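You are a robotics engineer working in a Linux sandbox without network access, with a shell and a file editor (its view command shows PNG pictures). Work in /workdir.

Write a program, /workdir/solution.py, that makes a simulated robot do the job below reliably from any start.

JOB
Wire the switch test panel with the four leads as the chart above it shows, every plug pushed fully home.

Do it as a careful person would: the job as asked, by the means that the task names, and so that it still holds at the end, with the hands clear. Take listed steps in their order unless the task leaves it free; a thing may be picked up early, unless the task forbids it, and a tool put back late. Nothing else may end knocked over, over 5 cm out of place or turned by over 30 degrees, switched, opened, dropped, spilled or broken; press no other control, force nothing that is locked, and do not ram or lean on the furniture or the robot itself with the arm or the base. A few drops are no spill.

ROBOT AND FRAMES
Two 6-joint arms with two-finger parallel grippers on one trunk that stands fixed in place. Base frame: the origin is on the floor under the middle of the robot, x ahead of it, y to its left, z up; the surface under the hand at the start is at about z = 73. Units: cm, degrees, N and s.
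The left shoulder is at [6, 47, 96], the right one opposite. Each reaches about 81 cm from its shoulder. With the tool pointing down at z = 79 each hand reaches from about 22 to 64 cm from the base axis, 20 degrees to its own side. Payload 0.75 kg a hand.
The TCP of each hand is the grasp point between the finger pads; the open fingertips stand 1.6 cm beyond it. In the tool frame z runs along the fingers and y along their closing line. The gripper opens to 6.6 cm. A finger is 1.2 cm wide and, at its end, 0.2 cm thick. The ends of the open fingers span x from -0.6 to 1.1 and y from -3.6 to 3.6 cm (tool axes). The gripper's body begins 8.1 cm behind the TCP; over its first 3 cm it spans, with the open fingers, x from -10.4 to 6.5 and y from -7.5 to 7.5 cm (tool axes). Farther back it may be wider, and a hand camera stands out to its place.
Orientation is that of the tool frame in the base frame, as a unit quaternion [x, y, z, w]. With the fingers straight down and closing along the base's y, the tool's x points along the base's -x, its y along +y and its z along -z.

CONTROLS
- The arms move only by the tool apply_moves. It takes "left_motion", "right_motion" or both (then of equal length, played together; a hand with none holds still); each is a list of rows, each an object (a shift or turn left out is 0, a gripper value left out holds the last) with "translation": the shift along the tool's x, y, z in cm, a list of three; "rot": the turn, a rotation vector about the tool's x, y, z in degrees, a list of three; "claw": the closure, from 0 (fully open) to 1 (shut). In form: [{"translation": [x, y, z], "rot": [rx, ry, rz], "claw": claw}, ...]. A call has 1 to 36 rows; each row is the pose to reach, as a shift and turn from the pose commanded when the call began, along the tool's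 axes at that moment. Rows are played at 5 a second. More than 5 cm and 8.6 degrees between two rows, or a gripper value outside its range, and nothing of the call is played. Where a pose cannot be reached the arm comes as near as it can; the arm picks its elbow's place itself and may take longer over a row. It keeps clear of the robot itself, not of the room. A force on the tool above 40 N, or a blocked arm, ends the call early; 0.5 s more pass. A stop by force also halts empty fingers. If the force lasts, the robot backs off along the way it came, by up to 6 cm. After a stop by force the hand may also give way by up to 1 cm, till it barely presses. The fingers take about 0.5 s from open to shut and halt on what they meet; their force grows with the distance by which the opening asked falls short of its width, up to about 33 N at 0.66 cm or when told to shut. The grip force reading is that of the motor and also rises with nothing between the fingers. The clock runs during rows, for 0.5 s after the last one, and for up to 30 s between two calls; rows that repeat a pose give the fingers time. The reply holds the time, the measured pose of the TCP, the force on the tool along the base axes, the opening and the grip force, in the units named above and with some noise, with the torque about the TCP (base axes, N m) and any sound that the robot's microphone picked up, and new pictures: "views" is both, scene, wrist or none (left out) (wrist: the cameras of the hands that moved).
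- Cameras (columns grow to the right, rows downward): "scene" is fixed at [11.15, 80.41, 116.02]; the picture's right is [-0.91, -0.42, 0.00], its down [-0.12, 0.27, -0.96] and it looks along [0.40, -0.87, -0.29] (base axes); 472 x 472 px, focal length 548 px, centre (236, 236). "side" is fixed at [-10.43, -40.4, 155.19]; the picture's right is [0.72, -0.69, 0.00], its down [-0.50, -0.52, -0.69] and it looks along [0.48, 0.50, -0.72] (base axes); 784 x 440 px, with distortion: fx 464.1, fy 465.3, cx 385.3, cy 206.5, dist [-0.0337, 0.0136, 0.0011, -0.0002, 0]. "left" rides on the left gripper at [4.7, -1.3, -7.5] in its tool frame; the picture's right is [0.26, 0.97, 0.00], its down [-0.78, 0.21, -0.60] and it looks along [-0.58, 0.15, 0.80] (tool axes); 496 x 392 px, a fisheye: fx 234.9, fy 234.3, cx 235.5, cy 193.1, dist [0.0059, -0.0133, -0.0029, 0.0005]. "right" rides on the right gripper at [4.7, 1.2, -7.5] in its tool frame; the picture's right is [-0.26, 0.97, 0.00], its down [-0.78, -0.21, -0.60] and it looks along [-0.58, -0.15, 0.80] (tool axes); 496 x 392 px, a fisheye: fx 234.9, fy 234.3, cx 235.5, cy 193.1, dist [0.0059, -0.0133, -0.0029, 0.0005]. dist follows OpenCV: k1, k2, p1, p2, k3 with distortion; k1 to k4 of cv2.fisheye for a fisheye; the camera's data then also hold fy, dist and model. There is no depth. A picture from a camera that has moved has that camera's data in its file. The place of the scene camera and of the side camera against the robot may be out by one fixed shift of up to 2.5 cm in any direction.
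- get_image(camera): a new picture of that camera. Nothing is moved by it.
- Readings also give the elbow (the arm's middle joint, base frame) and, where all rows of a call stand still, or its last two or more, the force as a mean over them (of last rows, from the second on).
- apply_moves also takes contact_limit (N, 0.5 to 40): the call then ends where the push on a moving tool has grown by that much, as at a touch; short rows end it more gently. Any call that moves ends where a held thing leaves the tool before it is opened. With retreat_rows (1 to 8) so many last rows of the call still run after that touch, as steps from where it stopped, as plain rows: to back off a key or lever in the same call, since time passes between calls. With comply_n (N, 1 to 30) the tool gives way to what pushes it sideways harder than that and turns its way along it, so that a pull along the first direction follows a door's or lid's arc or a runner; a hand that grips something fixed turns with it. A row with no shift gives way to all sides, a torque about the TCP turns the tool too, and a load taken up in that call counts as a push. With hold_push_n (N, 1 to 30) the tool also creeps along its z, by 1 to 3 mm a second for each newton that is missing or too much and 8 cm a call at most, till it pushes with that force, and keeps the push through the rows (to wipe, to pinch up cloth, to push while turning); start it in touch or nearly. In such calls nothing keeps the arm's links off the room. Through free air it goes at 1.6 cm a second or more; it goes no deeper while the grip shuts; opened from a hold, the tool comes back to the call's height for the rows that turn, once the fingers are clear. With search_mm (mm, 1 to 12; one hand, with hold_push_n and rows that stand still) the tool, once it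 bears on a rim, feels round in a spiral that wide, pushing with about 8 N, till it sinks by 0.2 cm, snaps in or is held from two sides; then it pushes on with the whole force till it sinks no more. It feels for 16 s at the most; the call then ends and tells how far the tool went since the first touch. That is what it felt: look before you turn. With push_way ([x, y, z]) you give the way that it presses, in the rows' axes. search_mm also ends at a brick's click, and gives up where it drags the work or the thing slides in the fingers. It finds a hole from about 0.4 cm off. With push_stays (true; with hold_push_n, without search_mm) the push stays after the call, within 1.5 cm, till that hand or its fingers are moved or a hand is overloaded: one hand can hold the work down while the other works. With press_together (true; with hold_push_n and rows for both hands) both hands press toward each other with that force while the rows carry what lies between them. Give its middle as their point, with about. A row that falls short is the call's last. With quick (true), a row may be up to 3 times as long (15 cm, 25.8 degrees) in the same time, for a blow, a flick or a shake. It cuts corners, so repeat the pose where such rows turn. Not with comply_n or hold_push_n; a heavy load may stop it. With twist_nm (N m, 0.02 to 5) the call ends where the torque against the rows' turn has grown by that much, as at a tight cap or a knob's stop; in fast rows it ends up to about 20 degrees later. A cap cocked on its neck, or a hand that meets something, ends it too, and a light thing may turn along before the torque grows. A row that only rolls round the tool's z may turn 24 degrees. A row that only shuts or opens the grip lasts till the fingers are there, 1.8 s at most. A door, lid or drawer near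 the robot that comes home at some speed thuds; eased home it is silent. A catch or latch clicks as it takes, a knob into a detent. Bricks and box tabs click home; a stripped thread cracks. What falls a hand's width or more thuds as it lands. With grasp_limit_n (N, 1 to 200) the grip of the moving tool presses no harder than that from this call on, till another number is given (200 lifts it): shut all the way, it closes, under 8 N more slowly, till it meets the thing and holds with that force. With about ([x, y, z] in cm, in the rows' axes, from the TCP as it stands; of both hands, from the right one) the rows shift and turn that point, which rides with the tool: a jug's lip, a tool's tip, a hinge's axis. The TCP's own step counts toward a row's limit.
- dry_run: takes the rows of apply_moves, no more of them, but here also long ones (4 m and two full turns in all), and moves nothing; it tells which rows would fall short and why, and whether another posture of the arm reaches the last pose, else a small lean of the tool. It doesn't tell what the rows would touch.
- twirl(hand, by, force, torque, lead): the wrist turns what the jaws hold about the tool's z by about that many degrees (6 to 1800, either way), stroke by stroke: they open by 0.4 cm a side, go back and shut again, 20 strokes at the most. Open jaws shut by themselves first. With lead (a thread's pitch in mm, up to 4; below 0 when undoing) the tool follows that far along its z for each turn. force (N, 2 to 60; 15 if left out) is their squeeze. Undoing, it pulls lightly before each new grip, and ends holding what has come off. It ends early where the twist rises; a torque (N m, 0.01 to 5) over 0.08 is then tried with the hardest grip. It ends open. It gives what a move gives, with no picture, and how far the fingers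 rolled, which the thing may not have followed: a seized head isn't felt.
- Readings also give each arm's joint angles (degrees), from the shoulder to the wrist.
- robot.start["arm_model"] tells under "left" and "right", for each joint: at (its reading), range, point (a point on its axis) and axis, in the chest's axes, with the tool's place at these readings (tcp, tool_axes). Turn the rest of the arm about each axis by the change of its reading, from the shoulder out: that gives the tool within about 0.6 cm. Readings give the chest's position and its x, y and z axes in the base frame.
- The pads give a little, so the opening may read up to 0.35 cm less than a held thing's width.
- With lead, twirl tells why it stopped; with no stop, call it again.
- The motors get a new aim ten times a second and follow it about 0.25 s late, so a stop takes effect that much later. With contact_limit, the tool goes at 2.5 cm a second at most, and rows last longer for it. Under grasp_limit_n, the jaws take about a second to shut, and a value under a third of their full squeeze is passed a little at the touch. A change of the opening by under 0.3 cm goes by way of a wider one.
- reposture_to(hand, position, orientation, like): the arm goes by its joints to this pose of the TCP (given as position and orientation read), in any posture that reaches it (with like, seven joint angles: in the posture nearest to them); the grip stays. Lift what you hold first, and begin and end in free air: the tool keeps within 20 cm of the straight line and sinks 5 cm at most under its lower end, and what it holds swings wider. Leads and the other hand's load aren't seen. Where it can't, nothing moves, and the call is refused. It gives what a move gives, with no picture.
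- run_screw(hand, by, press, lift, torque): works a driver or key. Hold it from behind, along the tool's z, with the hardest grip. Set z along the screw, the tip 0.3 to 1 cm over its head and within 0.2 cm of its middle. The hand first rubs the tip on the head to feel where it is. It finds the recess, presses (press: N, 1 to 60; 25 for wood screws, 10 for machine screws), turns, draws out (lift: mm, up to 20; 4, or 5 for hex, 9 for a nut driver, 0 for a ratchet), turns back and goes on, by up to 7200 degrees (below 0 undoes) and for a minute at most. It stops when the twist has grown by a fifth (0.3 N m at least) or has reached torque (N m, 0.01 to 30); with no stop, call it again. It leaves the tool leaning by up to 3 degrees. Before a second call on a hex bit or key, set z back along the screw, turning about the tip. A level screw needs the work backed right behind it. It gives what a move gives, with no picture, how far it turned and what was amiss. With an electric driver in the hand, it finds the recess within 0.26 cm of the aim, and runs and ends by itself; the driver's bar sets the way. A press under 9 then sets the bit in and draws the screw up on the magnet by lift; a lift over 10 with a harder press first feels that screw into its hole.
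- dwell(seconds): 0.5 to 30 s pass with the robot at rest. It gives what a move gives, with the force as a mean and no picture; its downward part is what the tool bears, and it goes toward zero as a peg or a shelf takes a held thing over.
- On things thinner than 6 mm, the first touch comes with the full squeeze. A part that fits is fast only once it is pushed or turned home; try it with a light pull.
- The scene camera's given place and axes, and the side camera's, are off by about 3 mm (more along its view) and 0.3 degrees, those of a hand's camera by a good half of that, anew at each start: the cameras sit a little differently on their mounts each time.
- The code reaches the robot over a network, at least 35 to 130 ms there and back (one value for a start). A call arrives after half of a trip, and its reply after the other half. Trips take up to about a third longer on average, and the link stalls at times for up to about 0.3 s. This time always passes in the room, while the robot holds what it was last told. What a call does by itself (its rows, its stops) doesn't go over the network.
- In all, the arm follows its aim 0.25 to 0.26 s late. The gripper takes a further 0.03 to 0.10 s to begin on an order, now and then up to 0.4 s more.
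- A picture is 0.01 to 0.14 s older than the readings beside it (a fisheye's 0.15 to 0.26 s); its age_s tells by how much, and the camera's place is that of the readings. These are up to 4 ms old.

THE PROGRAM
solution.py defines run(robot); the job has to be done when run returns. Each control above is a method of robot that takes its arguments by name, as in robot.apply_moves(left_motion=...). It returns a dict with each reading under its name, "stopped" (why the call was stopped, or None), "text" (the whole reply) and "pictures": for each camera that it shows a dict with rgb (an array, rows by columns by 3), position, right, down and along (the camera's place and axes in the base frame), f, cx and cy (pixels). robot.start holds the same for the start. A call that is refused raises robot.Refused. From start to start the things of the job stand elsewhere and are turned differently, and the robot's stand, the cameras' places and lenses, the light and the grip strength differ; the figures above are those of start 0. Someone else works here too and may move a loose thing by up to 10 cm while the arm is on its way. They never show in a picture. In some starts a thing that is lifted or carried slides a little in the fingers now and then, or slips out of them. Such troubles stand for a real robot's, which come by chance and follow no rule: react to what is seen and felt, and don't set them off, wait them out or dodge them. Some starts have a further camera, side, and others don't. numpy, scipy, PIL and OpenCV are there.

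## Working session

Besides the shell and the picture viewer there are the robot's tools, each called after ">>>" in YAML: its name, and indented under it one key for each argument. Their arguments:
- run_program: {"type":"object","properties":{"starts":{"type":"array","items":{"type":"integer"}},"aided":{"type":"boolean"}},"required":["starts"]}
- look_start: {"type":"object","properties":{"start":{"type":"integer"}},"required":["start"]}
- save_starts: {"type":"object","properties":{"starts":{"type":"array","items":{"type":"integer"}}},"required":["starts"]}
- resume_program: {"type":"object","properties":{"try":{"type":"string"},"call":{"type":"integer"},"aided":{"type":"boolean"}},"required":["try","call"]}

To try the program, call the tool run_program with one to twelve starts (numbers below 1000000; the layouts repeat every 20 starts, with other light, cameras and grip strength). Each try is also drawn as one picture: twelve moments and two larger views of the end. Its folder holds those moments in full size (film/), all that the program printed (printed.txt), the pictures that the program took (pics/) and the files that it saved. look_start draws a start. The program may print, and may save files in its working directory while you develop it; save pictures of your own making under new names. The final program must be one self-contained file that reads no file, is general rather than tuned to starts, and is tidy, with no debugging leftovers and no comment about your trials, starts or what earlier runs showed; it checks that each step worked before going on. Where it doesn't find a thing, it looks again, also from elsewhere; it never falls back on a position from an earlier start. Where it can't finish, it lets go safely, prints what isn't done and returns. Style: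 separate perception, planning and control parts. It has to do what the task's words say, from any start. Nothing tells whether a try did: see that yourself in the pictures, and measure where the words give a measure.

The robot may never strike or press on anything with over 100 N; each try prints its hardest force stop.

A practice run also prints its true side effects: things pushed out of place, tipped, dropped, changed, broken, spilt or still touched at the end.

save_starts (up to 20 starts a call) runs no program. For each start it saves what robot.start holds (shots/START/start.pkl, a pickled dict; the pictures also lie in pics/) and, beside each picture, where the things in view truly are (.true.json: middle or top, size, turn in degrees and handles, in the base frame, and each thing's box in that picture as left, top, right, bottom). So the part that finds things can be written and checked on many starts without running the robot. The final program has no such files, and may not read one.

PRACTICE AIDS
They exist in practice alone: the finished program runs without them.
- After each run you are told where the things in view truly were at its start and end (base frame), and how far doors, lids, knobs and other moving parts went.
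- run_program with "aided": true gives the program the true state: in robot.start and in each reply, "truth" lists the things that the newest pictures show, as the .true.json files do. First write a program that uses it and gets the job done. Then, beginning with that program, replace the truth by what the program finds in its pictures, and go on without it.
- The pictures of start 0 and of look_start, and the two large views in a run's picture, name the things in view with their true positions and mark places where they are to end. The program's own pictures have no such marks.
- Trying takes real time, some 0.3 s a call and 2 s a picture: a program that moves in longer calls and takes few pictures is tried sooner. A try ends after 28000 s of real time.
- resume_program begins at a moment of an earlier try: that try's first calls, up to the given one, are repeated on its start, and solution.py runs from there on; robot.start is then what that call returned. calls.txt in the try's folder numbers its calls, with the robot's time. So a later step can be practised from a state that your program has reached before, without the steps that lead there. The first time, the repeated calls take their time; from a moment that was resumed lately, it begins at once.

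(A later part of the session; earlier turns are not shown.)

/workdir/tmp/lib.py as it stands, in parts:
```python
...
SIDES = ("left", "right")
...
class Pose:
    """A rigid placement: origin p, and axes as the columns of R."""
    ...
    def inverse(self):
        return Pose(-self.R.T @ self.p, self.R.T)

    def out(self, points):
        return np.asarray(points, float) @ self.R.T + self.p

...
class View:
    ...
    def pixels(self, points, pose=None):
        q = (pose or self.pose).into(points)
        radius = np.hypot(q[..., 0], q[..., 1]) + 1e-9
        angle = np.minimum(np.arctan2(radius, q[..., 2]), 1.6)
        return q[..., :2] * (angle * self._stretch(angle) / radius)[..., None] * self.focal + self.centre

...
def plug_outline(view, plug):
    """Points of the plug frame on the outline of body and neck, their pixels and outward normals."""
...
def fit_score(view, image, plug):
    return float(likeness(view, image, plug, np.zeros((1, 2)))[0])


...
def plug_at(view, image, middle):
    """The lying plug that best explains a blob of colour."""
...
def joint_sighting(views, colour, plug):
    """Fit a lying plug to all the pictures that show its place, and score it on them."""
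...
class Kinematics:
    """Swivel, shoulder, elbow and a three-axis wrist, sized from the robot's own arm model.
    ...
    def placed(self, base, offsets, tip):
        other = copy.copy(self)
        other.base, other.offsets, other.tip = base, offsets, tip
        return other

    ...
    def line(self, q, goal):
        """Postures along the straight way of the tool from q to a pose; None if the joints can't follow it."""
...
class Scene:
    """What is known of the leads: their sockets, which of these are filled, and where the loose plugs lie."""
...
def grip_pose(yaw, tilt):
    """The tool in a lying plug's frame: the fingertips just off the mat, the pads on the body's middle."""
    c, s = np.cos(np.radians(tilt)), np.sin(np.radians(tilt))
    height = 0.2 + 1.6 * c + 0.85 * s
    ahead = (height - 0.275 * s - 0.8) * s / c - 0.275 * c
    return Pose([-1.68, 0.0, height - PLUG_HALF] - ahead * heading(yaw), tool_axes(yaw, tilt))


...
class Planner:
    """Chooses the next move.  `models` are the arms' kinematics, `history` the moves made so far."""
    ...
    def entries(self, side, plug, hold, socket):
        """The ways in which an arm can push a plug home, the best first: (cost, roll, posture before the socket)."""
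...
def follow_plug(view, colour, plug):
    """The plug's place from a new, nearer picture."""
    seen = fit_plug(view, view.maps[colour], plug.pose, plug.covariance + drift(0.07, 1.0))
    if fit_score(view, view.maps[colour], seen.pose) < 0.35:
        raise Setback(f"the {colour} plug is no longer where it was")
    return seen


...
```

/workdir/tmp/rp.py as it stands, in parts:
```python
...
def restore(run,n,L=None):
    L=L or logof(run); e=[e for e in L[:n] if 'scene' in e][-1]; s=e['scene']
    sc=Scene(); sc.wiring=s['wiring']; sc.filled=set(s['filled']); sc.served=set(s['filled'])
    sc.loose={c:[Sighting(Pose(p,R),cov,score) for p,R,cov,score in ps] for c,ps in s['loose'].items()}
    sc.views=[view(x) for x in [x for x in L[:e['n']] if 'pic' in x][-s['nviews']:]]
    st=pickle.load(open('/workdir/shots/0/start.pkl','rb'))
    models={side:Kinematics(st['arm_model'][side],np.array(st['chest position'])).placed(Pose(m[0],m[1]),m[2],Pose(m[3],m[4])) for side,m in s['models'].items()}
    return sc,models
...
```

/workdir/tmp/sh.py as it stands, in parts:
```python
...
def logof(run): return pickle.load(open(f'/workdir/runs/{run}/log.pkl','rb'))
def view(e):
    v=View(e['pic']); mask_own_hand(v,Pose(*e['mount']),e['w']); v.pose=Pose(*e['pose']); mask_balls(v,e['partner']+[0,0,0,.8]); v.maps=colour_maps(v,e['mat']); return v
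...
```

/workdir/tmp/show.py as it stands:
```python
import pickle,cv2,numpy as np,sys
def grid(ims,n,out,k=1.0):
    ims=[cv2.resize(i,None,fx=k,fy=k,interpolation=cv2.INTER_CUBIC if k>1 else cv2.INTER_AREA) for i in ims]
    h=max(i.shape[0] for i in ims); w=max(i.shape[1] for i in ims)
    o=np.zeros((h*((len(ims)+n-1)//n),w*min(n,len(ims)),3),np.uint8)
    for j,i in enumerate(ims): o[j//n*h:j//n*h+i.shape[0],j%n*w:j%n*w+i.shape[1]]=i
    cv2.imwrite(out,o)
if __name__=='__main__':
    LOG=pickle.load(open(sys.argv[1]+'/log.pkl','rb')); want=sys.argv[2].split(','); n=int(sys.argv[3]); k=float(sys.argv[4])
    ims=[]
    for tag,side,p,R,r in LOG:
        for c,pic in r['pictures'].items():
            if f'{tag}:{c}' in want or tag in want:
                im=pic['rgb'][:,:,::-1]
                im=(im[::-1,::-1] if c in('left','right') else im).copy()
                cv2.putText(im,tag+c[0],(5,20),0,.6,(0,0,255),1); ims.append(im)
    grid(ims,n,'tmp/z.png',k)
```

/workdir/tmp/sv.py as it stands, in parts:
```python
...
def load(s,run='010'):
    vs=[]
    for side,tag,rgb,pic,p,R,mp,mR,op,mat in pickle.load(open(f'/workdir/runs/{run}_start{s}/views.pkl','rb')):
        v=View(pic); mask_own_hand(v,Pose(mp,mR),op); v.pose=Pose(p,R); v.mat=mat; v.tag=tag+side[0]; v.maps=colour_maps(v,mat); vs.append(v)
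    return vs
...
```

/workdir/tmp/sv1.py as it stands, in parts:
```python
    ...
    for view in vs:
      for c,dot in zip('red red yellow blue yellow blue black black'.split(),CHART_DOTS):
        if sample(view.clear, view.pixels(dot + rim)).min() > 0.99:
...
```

```bash
cd /workdir/tmp && cat sh.py; python3 - <<'E'
import pickle
L=pickle.load(open('layouts.pkl','rb'))
print(L[0][0]); 
for t in L[11][1]: print(t)
E
```

```text
import pickle,sys
from lib import *
from show import grid
def logof(run): return pickle.load(open(f'/workdir/runs/{run}/log.pkl','rb'))
def view(e):
    v=View(e['pic']); mask_own_hand(v,Pose(*e['mount']),e['w']); v.pose=Pose(*e['pose']); mask_balls(v,e['partner']+[0,0,0,.8]); v.maps=colour_maps(v,e['mat']); return v
if __name__=='__main__':
    L=logof(sys.argv[1]); ims=[]
    for n in map(int,sys.argv[2].split(',')):
        e=[e for e in L if e['n']<=n and 'pic' in e][-1]; im=e['pic']['rgb'][::-1,::-1,::-1].copy(); cv2.putText(im,'%d %s'%(e['n'],e['tag']),(5,20),0,.6,(0,0,255),1); ims.append(im)
    grid(ims,int(sys.argv[3]),'/workdir/tmp/z.png',float(sys.argv[4]))
[50.  2.  0.]
{'name': 'red test lead', 'centre': [38.7, -12.9, 73.3], 'corners': [[46.7, -15.5, 73.6], [45.9, -8.7, 73.6], [33.2, -10.9, 73.2], [33.6, -15.7, 73.2]], 'top_z': 73.6, 'box': [48, 47, 107, 132]}
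{'name': 'red plug', 'centre': [48.5, -8.5, 73.6], 'size': [1.3, 1.3, 5.6], 'yaw': -84.0, 'tilt': 90, 'foot_top_z': [73.0, 74.3], 'box': [89, 123, 96, 131]}
{'name': 'red plug', 'centre': [49.2, -15.2, 73.6], 'size': [1.3, 1.3, 5.6], 'yaw': -84.0, 'tilt': 90, 'foot_top_z': [73.0, 74.3], 'box': [63, 124, 73, 137]}
{'name': 'yellow test lead', 'centre': [37.0, 31.1, 73.3], 'corners': [[45.2, 32.7, 73.6], [33.0, 34.9, 73.2], [31.3, 29.7, 73.2], [43.7, 26.1, 73.6]], 'top_z': 73.6, 'box': [267, 84, 336, 160]}
{'name': 'yellow plug', 'centre': [47.8, 32.2, 73.6], 'size': [1.3, 1.3, 5.6], 'yaw': -103.0, 'tilt': 90, 'foot_top_z': [73.0, 74.3], 'box': [283, 159, 301, 180]}
{'name': 'yellow plug', 'centre': [46.2, 25.5, 73.6], 'size': [1.3, 1.3, 5.6], 'yaw': -103.0, 'tilt': 90, 'foot_top_z': [73.0, 74.3], 'box': [255, 144, 272, 167]}
{'name': 'blue test lead', 'centre': [26.2, -16.9, 73.3], 'corners': [[33.8, -20.4, 73.6], [33.9, -13.6, 73.6], [21.1, -14.3, 73.2], [20.6, -19.2, 73.2]], 'top_z': 73.6, 'box': [24, -21, 106, 83]}
{'name': 'blue plug', 'centre': [36.5, -13.6, 73.7], 'size': [1.3, 1.3, 5.6], 'yaw': -91.0, 'tilt': 90, 'foot_top_z': [73.0, 74.3], 'box': [62, 61, 80, 94]}
{'name': 'blue plug', 'centre': [36.4, -20.4, 73.6], 'size': [1.3, 1.3, 5.6], 'yaw': -91.0, 'tilt': 90, 'foot_top_z': [73.0, 74.3], 'box': [37, 61, 56, 94]}
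{'name': 'black test lead', 'centre': [33.0, 16.2, 73.3], 'corners': [[41.2, 17.6, 73.6], [29.1, 20.0, 73.2], [27.4, 15.0, 73.2], [39.5, 11.0, 73.6]], 'top_z': 73.6, 'box': [190, 41, 263, 123]}
{'name': 'black plug', 'centre': [43.7, 16.9, 73.6], 'size': [1.3, 1.3, 5.6], 'yaw': -105.0, 'tilt': 90, 'foot_top_z': [73.0, 74.3], 'box': [214, 122, 229, 147]}
{'name': 'black plug', 'centre': [42.0, 10.3, 73.6], 'size': [1.3, 1.3, 5.6], 'yaw': -105.0, 'tilt': 90, 'foot_top_z': [73.0, 74.3], 'box': [180, 106, 193, 133]}
```

```bash
cd /workdir/tmp && cat > lay.py <<'E'
import pickle,numpy as np,cv2
from show import grid
L=pickle.load(open('layouts.pkl','rb'))
COL={'red':(40,40,220),'yellow':(0,200,230),'blue':(220,90,30),'black':(0,0,0)}
S=4.4
def px(x,y): return (int((45-y)*S),int((3-x)*S))
ims=[]
for k in range(20):
    P,T=L[k]; im=np.full((int(45*S),int(85*S),3),225,np.uint8)
    cv2.rectangle(im,px(3,30),px(0,-30),(150,150,150),-1)
    cv2.line(im,px(17.5-P[0],45),px(17.5-P[0],-40),(90,90,90),1)
    cv2.line(im,px(3,-35.4),px(-45,-35.4),(90,90,90),1)
    for y,c in zip([25,15.5,10,4.5,-4.5,-10,-15.5,-25],'red red yellow blue yellow blue black black'.split()): cv2.circle(im,px(0,y),4,COL[c],-1)
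    for c in COL:
        ps=[t for t in T if t['name']==c+' plug']
        ends=[]
        for t in ps:
            m=np.array(t['centre'][:2])-P[:2]; h=np.array([np.cos(np.radians(t['yaw']+90)),np.sin(np.radians(t['yaw']+90))])
            cv2.line(im,px(*(m+1.4*h)),px(*(m-2.6*h)),COL[c],5); cv2.line(im,px(*(m+2.8*h)),px(*m),COL[c],1); ends.append(m-2.8*h)
            if t['centre'][2]>73.65: cv2.putText(im,'%.1f'%(t['centre'][2]-73.6),px(*(m+3*h)),0,.4,(0,120,0),1)
        if len(ends)==2:
            a,b=ends; t=np.linspace(0,1,30)[:,None]; u=(b-a)/np.linalg.norm(b-a); r=np.linalg.norm(b-a)/2
            pts=[a]+[(a+b)/2-12.3*h-r*np.cos(w)*u-r*np.sin(w)*h for w in np.linspace(0,np.pi,12)]+[b]
            cv2.polylines(im,[np.array([px(*p) for p in pts])],False,COL[c],2)
    cv2.putText(im,'%d  P=%d,%d'%(k,*P[:2]),(3,im.shape[0]-6),0,.45,(0,0,0),1)
    ims.append(im)
grid(ims,4,'z.png',1.0)
E
python3 lay.py
```

```text
(no output)
```

View /workdir/tmp/z.png

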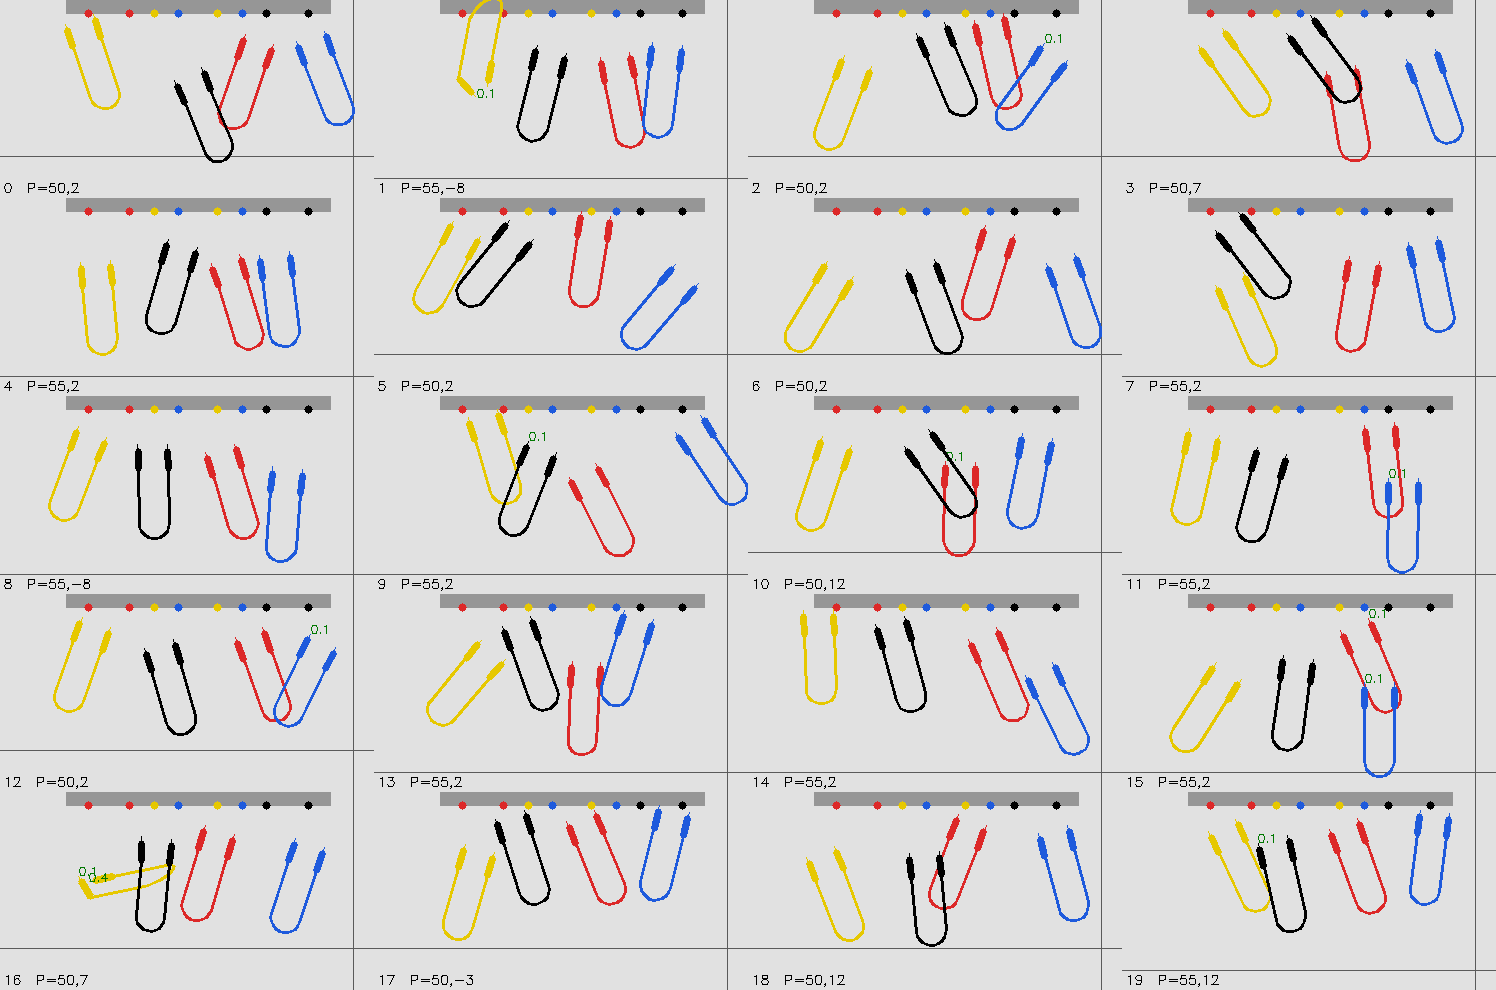

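```bash
cd /workdir/tmp && grep -h -B2 -A3 "out of reach" ../runs/013*/notes.txt | cut -c1-420 | head -40; grep -h "   !" ../runs/013*/notes.txt | grep -v snap | cut -c1-330 | head; cat > reach.py <<'E'
from rp import *
st=pickle.load(open('/workdir/shots/0/start.pkl','rb'))
for px in (50,55):
  for py in (-8,-3,2,7,12):
    models={side:Kinematics(st['arm_model'][side],np.array(st['chest position'])).placed(Pose([px,py,73]).inverse(),np.zeros(6),Pose()) for side in SIDES}
    P=Planner(models,Scene(),[]); out=[]
    for s in range(8):
        t=''
        for side in SIDES:
            e=P.entries(side,None,grip_pose(0,40).inverse(),s)
            t+=side[0]+('%.1f/%3.0f '%(e[0][0],e[0][2][2]) if e else '-       ')
        out.append(t)
    print(px,'%3d'%py,'|'.join(out))
E
python3 reach.py
```

```text
[365] SCENE t=1278 sim=571 12 views [6, 7]  red:(-16.9,9.6,0.6,21|0.94) (-15.6,-5.8,0.6,-26|0.93) yellow:(-9.9,17.5,0.6,66|0.94) blue:(-7.0,-27.9,0.7,-28|0.92) (-3.6,-11.6,0.7,15|0.85)
[365] MOVE t=1278 yellow [-9.9  17.46] 66 left tilt 40  open 3.2  -> 2
[366]    ! ["left hand out of reach, approached as far as the arm can: row 13 (row 13: the arm can't take that pose from this posture; short by 0.8 cm and 2.0 degrees)"]
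[366] SETBACK the left arm was stopped: None
[383] SCENE t=1366 sim=622 12 views [6, 7]  red:(-16.9,9.6,0.6,21|0.95) (-15.6,-5.8,0.7,-26|0.94) yellow:(-9.9,17.4,0.6,66|0.95) blue:(-6.9,-27.9,0.7,-28|0.93) (-3.5,-11.6,0.6,15|0.84)
[383] MOVE t=1367 yellow [-9.9  17.44] 66 left tilt 46  open 3.2  -> 2
--
[429] SCENE t=1518 sim=706 12 views [2, 6, 7]  red:(-16.9,9.6,0.6,21|0.94) (-15.6,-5.8,0.7,-26|0.93) blue:(-6.9,-27.8,0.7,-28|0.92) (-3.6,-11.6,0.6,15|0.84)
[429] MOVE t=1519 red [-16.89   9.57] 21 left tilt 40  open 3.2  -> 1
[430]    ! ["left hand out of reach, approached as far as the arm can: row 14 (row 14: the arm can't take that pose from this posture; short by 1.1 cm and 3.0 degrees)"]
[430] SETBACK the left arm was stopped: None
[447] SCENE t=1599 sim=758 12 views [2, 6, 7]  red:(-16.9,9.6,0.6,21|0.95) (-15.6,-5.8,0.7,-26|0.93) blue:(-7.0,-27.9,0.7,-28|0.93) (-3.6,-11.6,0.7,14|0.84)
[447] MOVE t=1601 red [-15.61  -5.79] -26 left tilt 40  open 3.2  -> 1
--
[599]    pushed -.48/.05/-.05 -.33/-.04/-.02 -.16/-.06/-.04 .01/.03/.00 .16/.07/-.04 .25/.00/-.04 .30/.05/-.07 .34/.08/-.10 .46/.09/-.16 .56/.12/-.16 .60/.12/-.16 .67/.10/-.14 .87/.10/-.07 1.04/.11/-.00 1.07/.11/-.00 1.09/.12/.00 1.13/.13/.02 1.18/.12/.04 1.28/.13/.07 1.39/.11/.08 1.54/.13/.08 1.61/.13/.06
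[599]   PUSH True roll 0.0 q [ 50.  50.  78. 112. -37. -72.]
[605]    ! ["right hand out of reach, approached as far as the arm can: row 11 (row 11: the arm can't take that pose from this posture; short by 0.9 cm and 3.0 degrees)"]
[605]   withdraw the right arm was stopped: None
[620] SCENE t=2205 sim=1075 12 views [1, 2, 5, 6, 7]  red:(-9.8,9.9,0.6,-105|0.77) blue:(-3.7,-10.3,0.8,-38|0.74)
[620] MOVE none
[345]    ! ['stopped in row 1 (left hand): the force on the tool passed its limit at 40 N (the readings are from after the stop); the commanded pose is now the measured one']
[346]    ! ['stopped in row 4 (left hand): the force on the tool passed its limit at 40 N (the readings are from after the stop); the commanded pose is now the measured one']
[347]    ! ['stopped in row 4 (left hand): the force on the tool passed its limit at 40 N (the readings are from after the stop); the commanded pose is now the measured one']
[366]    ! ["left hand out of reach, approached as far as the arm can: row 13 (row 13: the arm can't take that pose from this posture; short by 0.8 cm and 2.0 degrees)"]
[430]    ! ["left hand out of reach, approached as far as the arm can: row 14 (row 14: the arm can't take that pose from this posture; short by 1.1 cm and 3.0 degrees)"]
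[526]    ! ['stopped in row 3 (right hand): the force on the tool passed its limit at 40 N (the readings are from after the stop); the commanded pose is now the measured one']
[605]    ! ["right hand out of reach, approached as far as the arm can: row 11 (row 11: the arm can't take that pose from this posture; short by 0.9 cm and 3.0 degrees)"]
50  -8 l0.4/112 r-       |l0.6/ 91 r2.3/ 73 |l0.9/ 76 r1.5/ 78 |l1.6/ 74 r0.8/ 80 |l-       r0.5/103 |l-       r0.4/114 |l-       r0.4/123 |l-       r0.6/136 
50  -3 l0.4/121 r-       |l0.5/103 r-       |l0.6/ 90 r2.3/ 75 |l0.9/ 74 r1.4/ 64 |l2.3/ 74 r0.6/ 91 |l-       r0.5/104 |l-       r0.4/115 |l-       r0.4/130 
50   2 l0.4/129 r-       |l0.4/113 r-       |l0.5/102 r3.9/ 69 |l0.6/ 89 r2.2/ 77 |l1.5/ 77 r0.8/ 77 |l2.4/ 72 r0.6/ 92 |l-       r0.5/105 |l-       r0.4/122 
50   7 l0.6/135 r-       |l0.4/122 r-       |l0.4/112 r-       |l0.5/101 r-       |l0.8/ 78 r1.5/ 77 |l1.6/ 75 r0.8/ 79 |l2.6/ 70 r0.6/ 94 |l-       r0.4/114 
50  12 l0.7/140 r-       |l0.4/129 r-       |l0.4/121 r-       |l0.4/111 r-       |l0.6/ 91 r2.3/ 73 |l0.9/ 76 r1.5/ 78 |l1.6/ 74 r0.8/ 80 |l-       r0.5/104 
55  -8 l0.5/104 r-       |l0.7/ 83 r4.0/ 64 |l1.3/ 66 r1.9/ 69 |l2.3/ 76 r1.1/ 71 |l-       r0.6/ 94 |l-       r0.5/105 |l-       r0.4/114 |l-       r0.9/126 
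55  -3 l0.4/112 r-       |l0.6/ 94 r-       |l0.8/ 81 r3.4/ 65 |l1.5/ 65 r1.8/ 71 |l3.9/ 64 r0.7/ 83 |l-       r0.6/ 95 |l-       r0.5/106 |l-       r0.6/121 
55   2 l0.6/119 r-       |l0.5/104 r-       |l0.6/ 93 r-       |l0.8/ 80 r3.1/ 67 |l2.1/ 67 r1.2/ 68 |l4.0/ 72 r0.7/ 84 |l-       r0.5/ 97 |l-       r0.4/114 
55   7 l0.8/125 r-       |l0.4/113 r-       |l0.5/104 r-       |l0.6/ 92 r-       |l1.2/ 68 r2.1/ 67 |l2.2/ 78 r1.1/ 70 |l-       r0.7/ 85 |l-       r0.5/105 
55  12 l1.0/125 r-       |l0.6/120 r-       |l0.4/112 r-       |l0.5/103 r-       |l0.7/ 83 r4.0/ 64 |l1.3/ 66 r1.9/ 69 |l2.3/ 76 r1.1/ 71 |l-       r0.6/ 95 
```

```bash
cd /workdir/tmp && sed -n '364,368p' ../runs/013_start33/calls.txt | cut -c1-2500; python3 - <<'E'
from sh import *
L=logof('013_start33')
for n in (365,366,367,430,605): print(n,{k:v for k,v in L[n-1].items() if k in('tag','side','F','w','q')})
E
```

```text
364 569.0 s apply_moves
365 571.4 s apply_moves
366 578.3 s apply_moves
367 579.5 s apply_moves
368 582.7 s apply_moves
365 {'tag': 'survey', 'side': 'left', 'F': [9.4, -4.6, 1.9], 'w': 6.55}
366 {'tag': 'take', 'side': 'left', 'F': [-7.2, 8.7, 1.7], 'w': 3.2}
367 {'tag': 'recover', 'side': 'left', 'F': [-6.5, 8.5, -0.2], 'w': 3.2}
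430 {'tag': 'take', 'side': 'left', 'F': [-5.1, 8.9, 1.9], 'w': 3.19}
605 {'tag': 'survey', 'side': 'right', 'F': [7.8, 8.2, -0.4], 'w': 6.6}
```

```bash
cd /workdir/tmp && cat > cm.py <<'E'
from rp import *
run='013_start30'; L=logof(run); sc,models=restore(run,17,L); v=view(L[17])
p=sc.loose['yellow'][0]; im=v.maps['yellow']
a=follow_plug(v,'yellow',joint_sighting(sc.views+[v],'yellow',p.pose)); f=plug_at(v,im,a.middle)
print(a.middle,a.yaw,fit_score(v,im,a.pose)); print(f.middle,f.yaw,f.score)
print([ (t['centre'],t['yaw']+90) for t in L[17]['truth'] if t['name']=='yellow plug'])
rgb=v.rgb[...,::-1].copy(); c=v.pixels(a.middle).astype(int); k=6
crop=cv2.resize(rgb[c[1]-50:c[1]+50,c[0]-50:c[0]+50],None,fx=k,fy=k,interpolation=cv2.INTER_CUBIC)
for s,col in((a,(0,0,255)),(f,(0,255,0))):
    for q in plug_outline(v,s.pose)[1]: cv2.circle(crop,tuple(((q-c+50.5)*k).astype(int)),2,col,-1)
cv2.imwrite('z.png',crop)
E
python3 cm.py
```

```text
[-11.07  22.59   0.66] -19.10412039410435 0.8104683890213193
[-10.3   22.33   0.66] -18.488871426296036 0.9999999776800005
[([41.2, 40.9, 73.6], -19.0), ([39.0, 34.5, 73.6], -19.0)]
```

View /workdir/tmp/z.png

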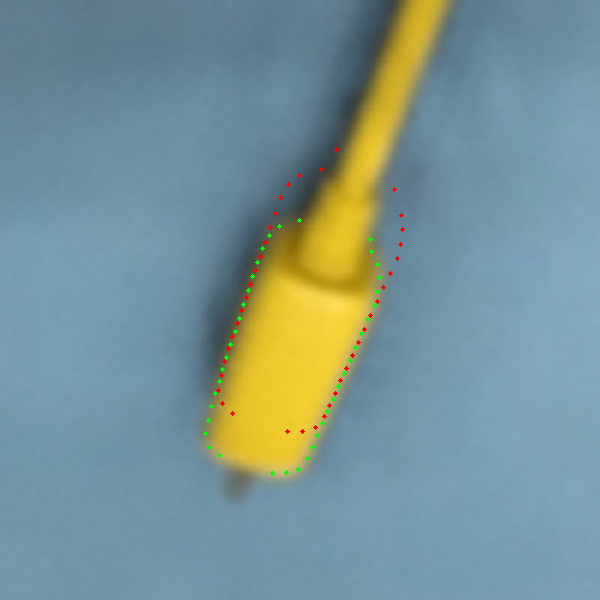

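```bash
cd /workdir && grep -l "hold_push_n\|search_mm" runs/*/solution.py; grep -n "hold_push_n\|search_mm" runs/*/solution.py | cut -c1-220 | head; grep -h "heard\|creep\|felt\|spiral" runs/00[2-6]*/printed.txt runs/00[2-6]*/notes.txt 2>/dev/null | cut -c1-400 | sort | uniq -c | sort -rn | head
```

```text
runs/004_start1/solution.py
runs/004_start13/solution.py
runs/004_start15/solution.py
runs/005_start13/solution.py
runs/006_start13/solution.py
runs/007_start13/solution.py
runs/008_start13/solution.py
runs/009_start14/solution.py
runs/010_start20/solution.py
runs/010_start21/solution.py
runs/010_start22/solution.py
runs/010_start23/solution.py
runs/010_start24/solution.py
runs/010_start25/solution.py
runs/010_start26/solution.py
runs/010_start27/solution.py
runs/010_start28/solution.py
runs/010_start29/solution.py
runs/011_start24/solution.py
runs/012_start21/solution.py
runs/012_start22/solution.py
runs/012_start29/solution.py
runs/004_start1/solution.py:501:        self.command = poses[-1] if whole and "hold_push_n" not in options else self.tool
runs/004_start13/solution.py:501:        self.command = poses[-1] if whole and "hold_push_n" not in options else self.tool
runs/004_start15/solution.py:501:        self.command = poses[-1] if whole and "hold_push_n" not in options else self.tool
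runs/005_start13/solution.py:822:        self.command = poses[-1] if whole and "hold_push_n" not in options else self.tool
runs/006_start13/solution.py:822:        self.command = poses[-1] if whole and "hold_push_n" not in options else self.tool
runs/006_start13/solution.py:990:            for f in (5,10,15,20): push(h,'in',hold_push_n=f); inhand(h,colour,held)
runs/006_start13/solution.py:992:            for f in (15,): push(h,'in',hold_push_n=f,search_mm=3); inhand(h,colour,held)
runs/006_start13/solution.py:994:            for f in (10,15,20): push(h,'in',hold_push_n=f,comply_n=2); inhand(h,colour,held)
runs/007_start13/solution.py:822:        self.command = poses[-1] if whole and "hold_push_n" not in options else self.tool
runs/008_start13/solution.py:827:        self.command = poses[-1] if whole and "hold_push_n" not in options else self.tool
```

```bash
cd /workdir && sed -n 940,1010p runs/006_start13/solution.py | cut -c1-240; ls runs/006_start13; cut -c1-330 runs/006_start13/printed.txt | tail -50
```

```text
    if path is None:
        c=[q for q in K.postures(pose) if K.slack(q)>5]
        if not c: note(tag,'unreachable'); return False
        path=K.swing(h.q,min(c,key=lambda q:np.abs(q-h.q).sum()))
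    h.follow(path,opening=opening,rest=2,**({'views':'wrist'} if look else {}),**kw)
    if look: see(h)
    note(h.side,tag,pose.p,'err',h.pose().p-pose.p,rv(h.pose().R@pose.R.T),'F',h.force,'w',h.opening, (h.fix.dots,h.fix.lines,round(h.fix.score)) if look else '')
    return True
def see(h):
    v=h.look(); LOG[-1][3]=(v.pose.p,v.pose.R,h.mount.p,h.mount.R,h.mat); return v
def tr(h,colour):
    st=h.station.calibration.state; T=Pose(st[:3],about_z(st[3]))
    return [(T.into(t['centre']).round(2),round(wrap(t['yaw']+90-st[3])),t['tilt']) for t in h.reply.get('truth',[]) if t['name']==colour+' plug']
GR=Pose([-2.5,0,1.3],tool_axes(0,40))
def track(h,colour,s,slide=0.6,yaw=8):
    n=fit_plug(h.view,h.view.maps[colour],s.pose,lying_spread(slide,yaw)); note('  plug',n.middle,round(n.yaw,1),rv(about_z(-n.yaw)@n.pose.R)[:2],round(n.score,2),round(n.share,2)); return n
def pick(h,colour,s):
    g=lambda: lying_plug(np.r_[s.middle[:2],0.65],s.yaw)@GR
    go(h,g().shifted(-3*heading(s.yaw)+8*UP),'hover',3.4); s=track(h,colour,s)
    go(h,g().shifted(-1*heading(s.yaw)+2.2*UP),'near',3.4); s=track(h,colour,s,0.3,4)
    go(h,g().shifted(0.3*UP),'at',3.4); s=track(h,colour,s,0.3,4)
    go(h,g(),'at2',3.4); s=track(h,colour,s,0.3,4)
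    h.robot.tag='shut'; h.grip(0.0,views='wrist'); see(h); note('shut',h.opening,h.force,h.reply[h.side+'_gripper_force'])
    held=h.pose().inverse()@lying_plug(np.r_[s.middle[:2],0.65],s.yaw); note('held',held.p,rv(held.R))
    held.p[1]=0; pitch=np.degrees(np.arctan2(-held.R[2,0],held.R[0,0])); held.R=about_y(pitch)@np.diag([1,1,1.0]) if False else GR.inverse().R
    go(h,h.pose().shifted(5*UP),'lift')
    return held
def inhand(h,colour,held):
    n=fit_plug(h.view,h.view.maps[colour],h.pose()@held,np.diag([.3,.08,.2,2,5,1.5])**2)
    new=h.pose().inverse()@n.pose; note('  inhand',held.step_to(new),np.sqrt(np.diag(n.covariance)),round(n.score,2),round(n.share,2),'tip',n.pose.out([1.6,0,0]),tr(h,colour)); return new
def push(h,tag,rows=15,**kw):
    h.robot.tag=tag; way=h.pose().R.T@[1.0,0,0]; p0=h.pose()
    h.send([h.command]*rows,views='wrist',push_way=way.tolist(),**kw); see(h)
    note(tag,kw,'moved',h.pose().p-p0.p,rv(h.pose().R@p0.R.T),'F',h.force,h.reply['clock'])
def main(robot):
    S=Station(robot); S.setup(); L,R=S.hands['left'],S.hands['right']
    go(R,Pose([-24,-32,28],tool_axes(0,0)),'park')
    h=L
    for colour,k,variant in (('yellow',2,'A'),('black',3,'B'),('red',1,'C')):
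        go(h,Pose([-22,20 if colour=='yellow' else 6,22],tool_axes(0,0)),'survey',6.6)
        ps=find_plugs(h.view,h.view.maps[colour]); note([(p.middle,round(p.yaw),round(p.score,2)) for p in ps],tr(h,colour))
        ps=[p for p in ps if p.middle[0]<-3 and p.score>0.7]
        s=min(ps,key=lambda p:p.middle[1]) if colour=='yellow' else max(ps,key=lambda p:p.middle[1])
        held=pick(h,colour,s); inhand(h,colour,held)
        aim=lambda gap: Pose(SOCKETS[k]-[PIN_LENGTH+gap,0,0])@held.inverse()
        go(h,aim(5).shifted(2*UP),'front',look=False)
        go(h,aim(2),'pre'); inhand(h,colour,held)
        go(h,aim(0.6),'pre2'); inhand(h,colour,held)
        go(h,aim(0.1),'pre3'); inhand(h,colour,held)
        if variant=='A':
            for f in (5,10,15,20): push(h,'in',hold_push_n=f); inhand(h,colour,held)
        if variant=='B':
            for f in (15,): push(h,'in',hold_push_n=f,search_mm=3); inhand(h,colour,held)
        if variant=='C':
            for f in (10,15,20): push(h,'in',hold_push_n=f,comply_n=2); inhand(h,colour,held)
        h.robot.tag='open'; h.grip(3.0,views='wrist'); see(h); inhand(h,colour,held)
        go(h,h.pose().shifted([-3,0,5]),'away'); note(tr(h,colour))
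calls.txt
film
film.png
log.pkl
notes.txt
pics
printed.txt
solution.py
```

```bash
cd /workdir && grep -n -A2 -E "\] in \{|   !" runs/006_start13/notes.txt | cut -c1-420 | head -50
```

```text
23:[15] in {'hold_push_n': 5} moved [ 1.23 -0.13 -0.02] [-0.39  0.23  0.41] F [-15.4  14.1   7.2] 34.9
24-[15]   inhand [-0.04  0.    0.18  0.   -3.6   0.22] [0.19 0.06 0.11 1.96 2.99 1.21] 0.58 0.32 tip [0.97 9.98 4.96] [(array([-8.67, 22.27,  0.83]), 35, 90), (array([-1.81, 10.15,  5.13]), 1, 91)]
25:[16] in {'hold_push_n': 10} moved [ 0.12 -0.06 -0.16] [0.22 0.45 0.15] F [-17.9  12.6   7.3] 38.7
26-[16]   inhand [-0.02  0.01 -0.03 -0.07 -1.54 -0.04] [0.19 0.06 0.15 1.94 3.66 1.2 ] 0.59 0.38 tip [1.1  9.93 4.51] [(array([-8.64, 22.25,  0.82]), 35, 90), (array([-1.68, 10.13,  4.92]), 2, 94)]
27-[17]     ['stopped in row 4 (left hand): the force on the tool passed its limit at 40 N (the readings are from after the stop); the commanded pose is now the measured one']
28:[17] in {'hold_push_n': 15} moved [ 0.08 -0.07 -0.19] [0.19 0.37 0.43] F [-2.7  1.7  2.9] 40.3
29-[17]   inhand [-0.07 -0.   -0.05  0.06 -0.86 -0.07] [0.18 0.06 0.16 1.91 3.74 1.2 ] 0.67 0.38 tip [1.12 9.88 4.26] [(array([-8.6 , 22.25,  0.82]), 36, 90), (array([-1.55, 10.02,  4.82]), 3, 97)]
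30-[18]     ['stopped in row 4 (left hand): the force on the tool passed its limit at 40 N (the readings are from after the stop); the commanded pose is now the measured one']
31:[18] in {'hold_push_n': 20} moved [ 0.09 -0.04 -0.1 ] [0.25 0.82 0.87] F [ 1.9 -3.2  2.7] 41.9
32-[18]   inhand [-0.    0.01 -0.08 -0.   -1.92 -0.2 ] [0.18 0.06 0.16 1.91 3.77 1.19] 0.64 0.38 tip [1.25 9.92 4.1 ] [(array([-8.5 , 22.25,  0.82]), 36, 90), (array([-1.55, 10.03,  4.72]), 3, 99)]
33-[19]   inhand [ 0.    0.02  0.03 -0.1   0.1  -0.02] [0.27 0.08 0.14 2.   4.96 1.5 ] 0.01 1.0 tip [1.24 9.84 4.1 ] [(array([-8.6 , 22.26,  0.82]), 36, 90), (array([-1.65, 10.23,  5.12]), 0, 91)]
--
58:[32] in {'hold_push_n': 15, 'search_mm': 3} moved [ 0.13 -0.31  0.03] [ 0.17  2.26 -0.32] F [ 0.6 -3.5  0.8] 76.5
59-[32]   inhand [ 0.14 -0.01  0.03 -0.03  3.69 -0.11] [0.23 0.06 0.14 1.98 3.34 1.2 ] 0.34 0.29 tip [-0.39  3.98  4.4 ] [(array([-2.57,  4.26,  4.91]), 3, 90), (array([-4.46,  8.47,  0.91]), 37, 90)]
60-[33]   inhand [ 0.05  0.02  0.08 -0.2   2.   -0.01] [0.23 0.06 0.09 1.98 4.27 1.26] 0.09 1.0 tip [-0.44  4.01  4.5 ] [(array([-2.87,  4.57,  1.12]), -16, 80), (array([-4.46,  8.47,  0.92]), 37, 90)]
--
84:[46] in {'hold_push_n': 10, 'comply_n': 2} moved [ 0.77 -0.27 -0.38] [0.01 0.92 0.15] F [-22.   12.8   7.8] 105.0
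85-[46]   inhand [-0.06  0.04 -0.09  0.33 -2.93 -0.55] [0.19 0.06 0.15 1.95 3.58 1.2 ] 0.65 0.36 tip [ 0.54 15.13  4.33] [(array([-2.44, 15.27,  4.91]), 1, 93), (array([-14.65,  -5.37,   0.91]), -63, 90)]
86:[47] in {'hold_push_n': 15, 'comply_n': 2} moved [ 0.12 -0.03 -0.43] [0.19 0.43 0.48] F [-25.7  13.9   6.3] 108.9
87-[47]   inhand [-0.15  0.03 -0.14  0.32 -3.8  -0.47] [0.18 0.06 0.16 1.92 3.84 1.2 ] 0.63 0.38 tip [ 0.55 15.13  3.84] [(array([-2.34, 15.26,  4.51]), 2, 101), (array([-14.64,  -5.38,   0.91]), -63, 90)]
88:[48] in {'hold_push_n': 20, 'comply_n': 2} moved [ 0.68  0.03 -1.06] [ 0.59  1.31 -0.03] F [-31.3  16.4   1.8] 112.8
89-[48]   inhand [-0.13  0.01 -0.1   0.16 -2.61 -0.03] [0.19 0.06 0.17 1.98 4.21 1.2 ] 0.38 0.38 tip [ 1.22 15.17  2.7 ] [(array([-1.94, 15.26,  3.41]), 1, 125), (array([-14.64,  -5.38,   0.81]), -63, 90)]
90-[49]   inhand [ 0.  0. -0. -0.  0.  0.] [0.3  0.08 0.2  2.   5.   1.5 ] 0.0 1.0 tip [ 2.88 15.42  3.61] [(array([-3.24, 14.96,  0.81]), 13, 90), (array([-14.64,  -5.38,   0.81]), -64, 90)]
```

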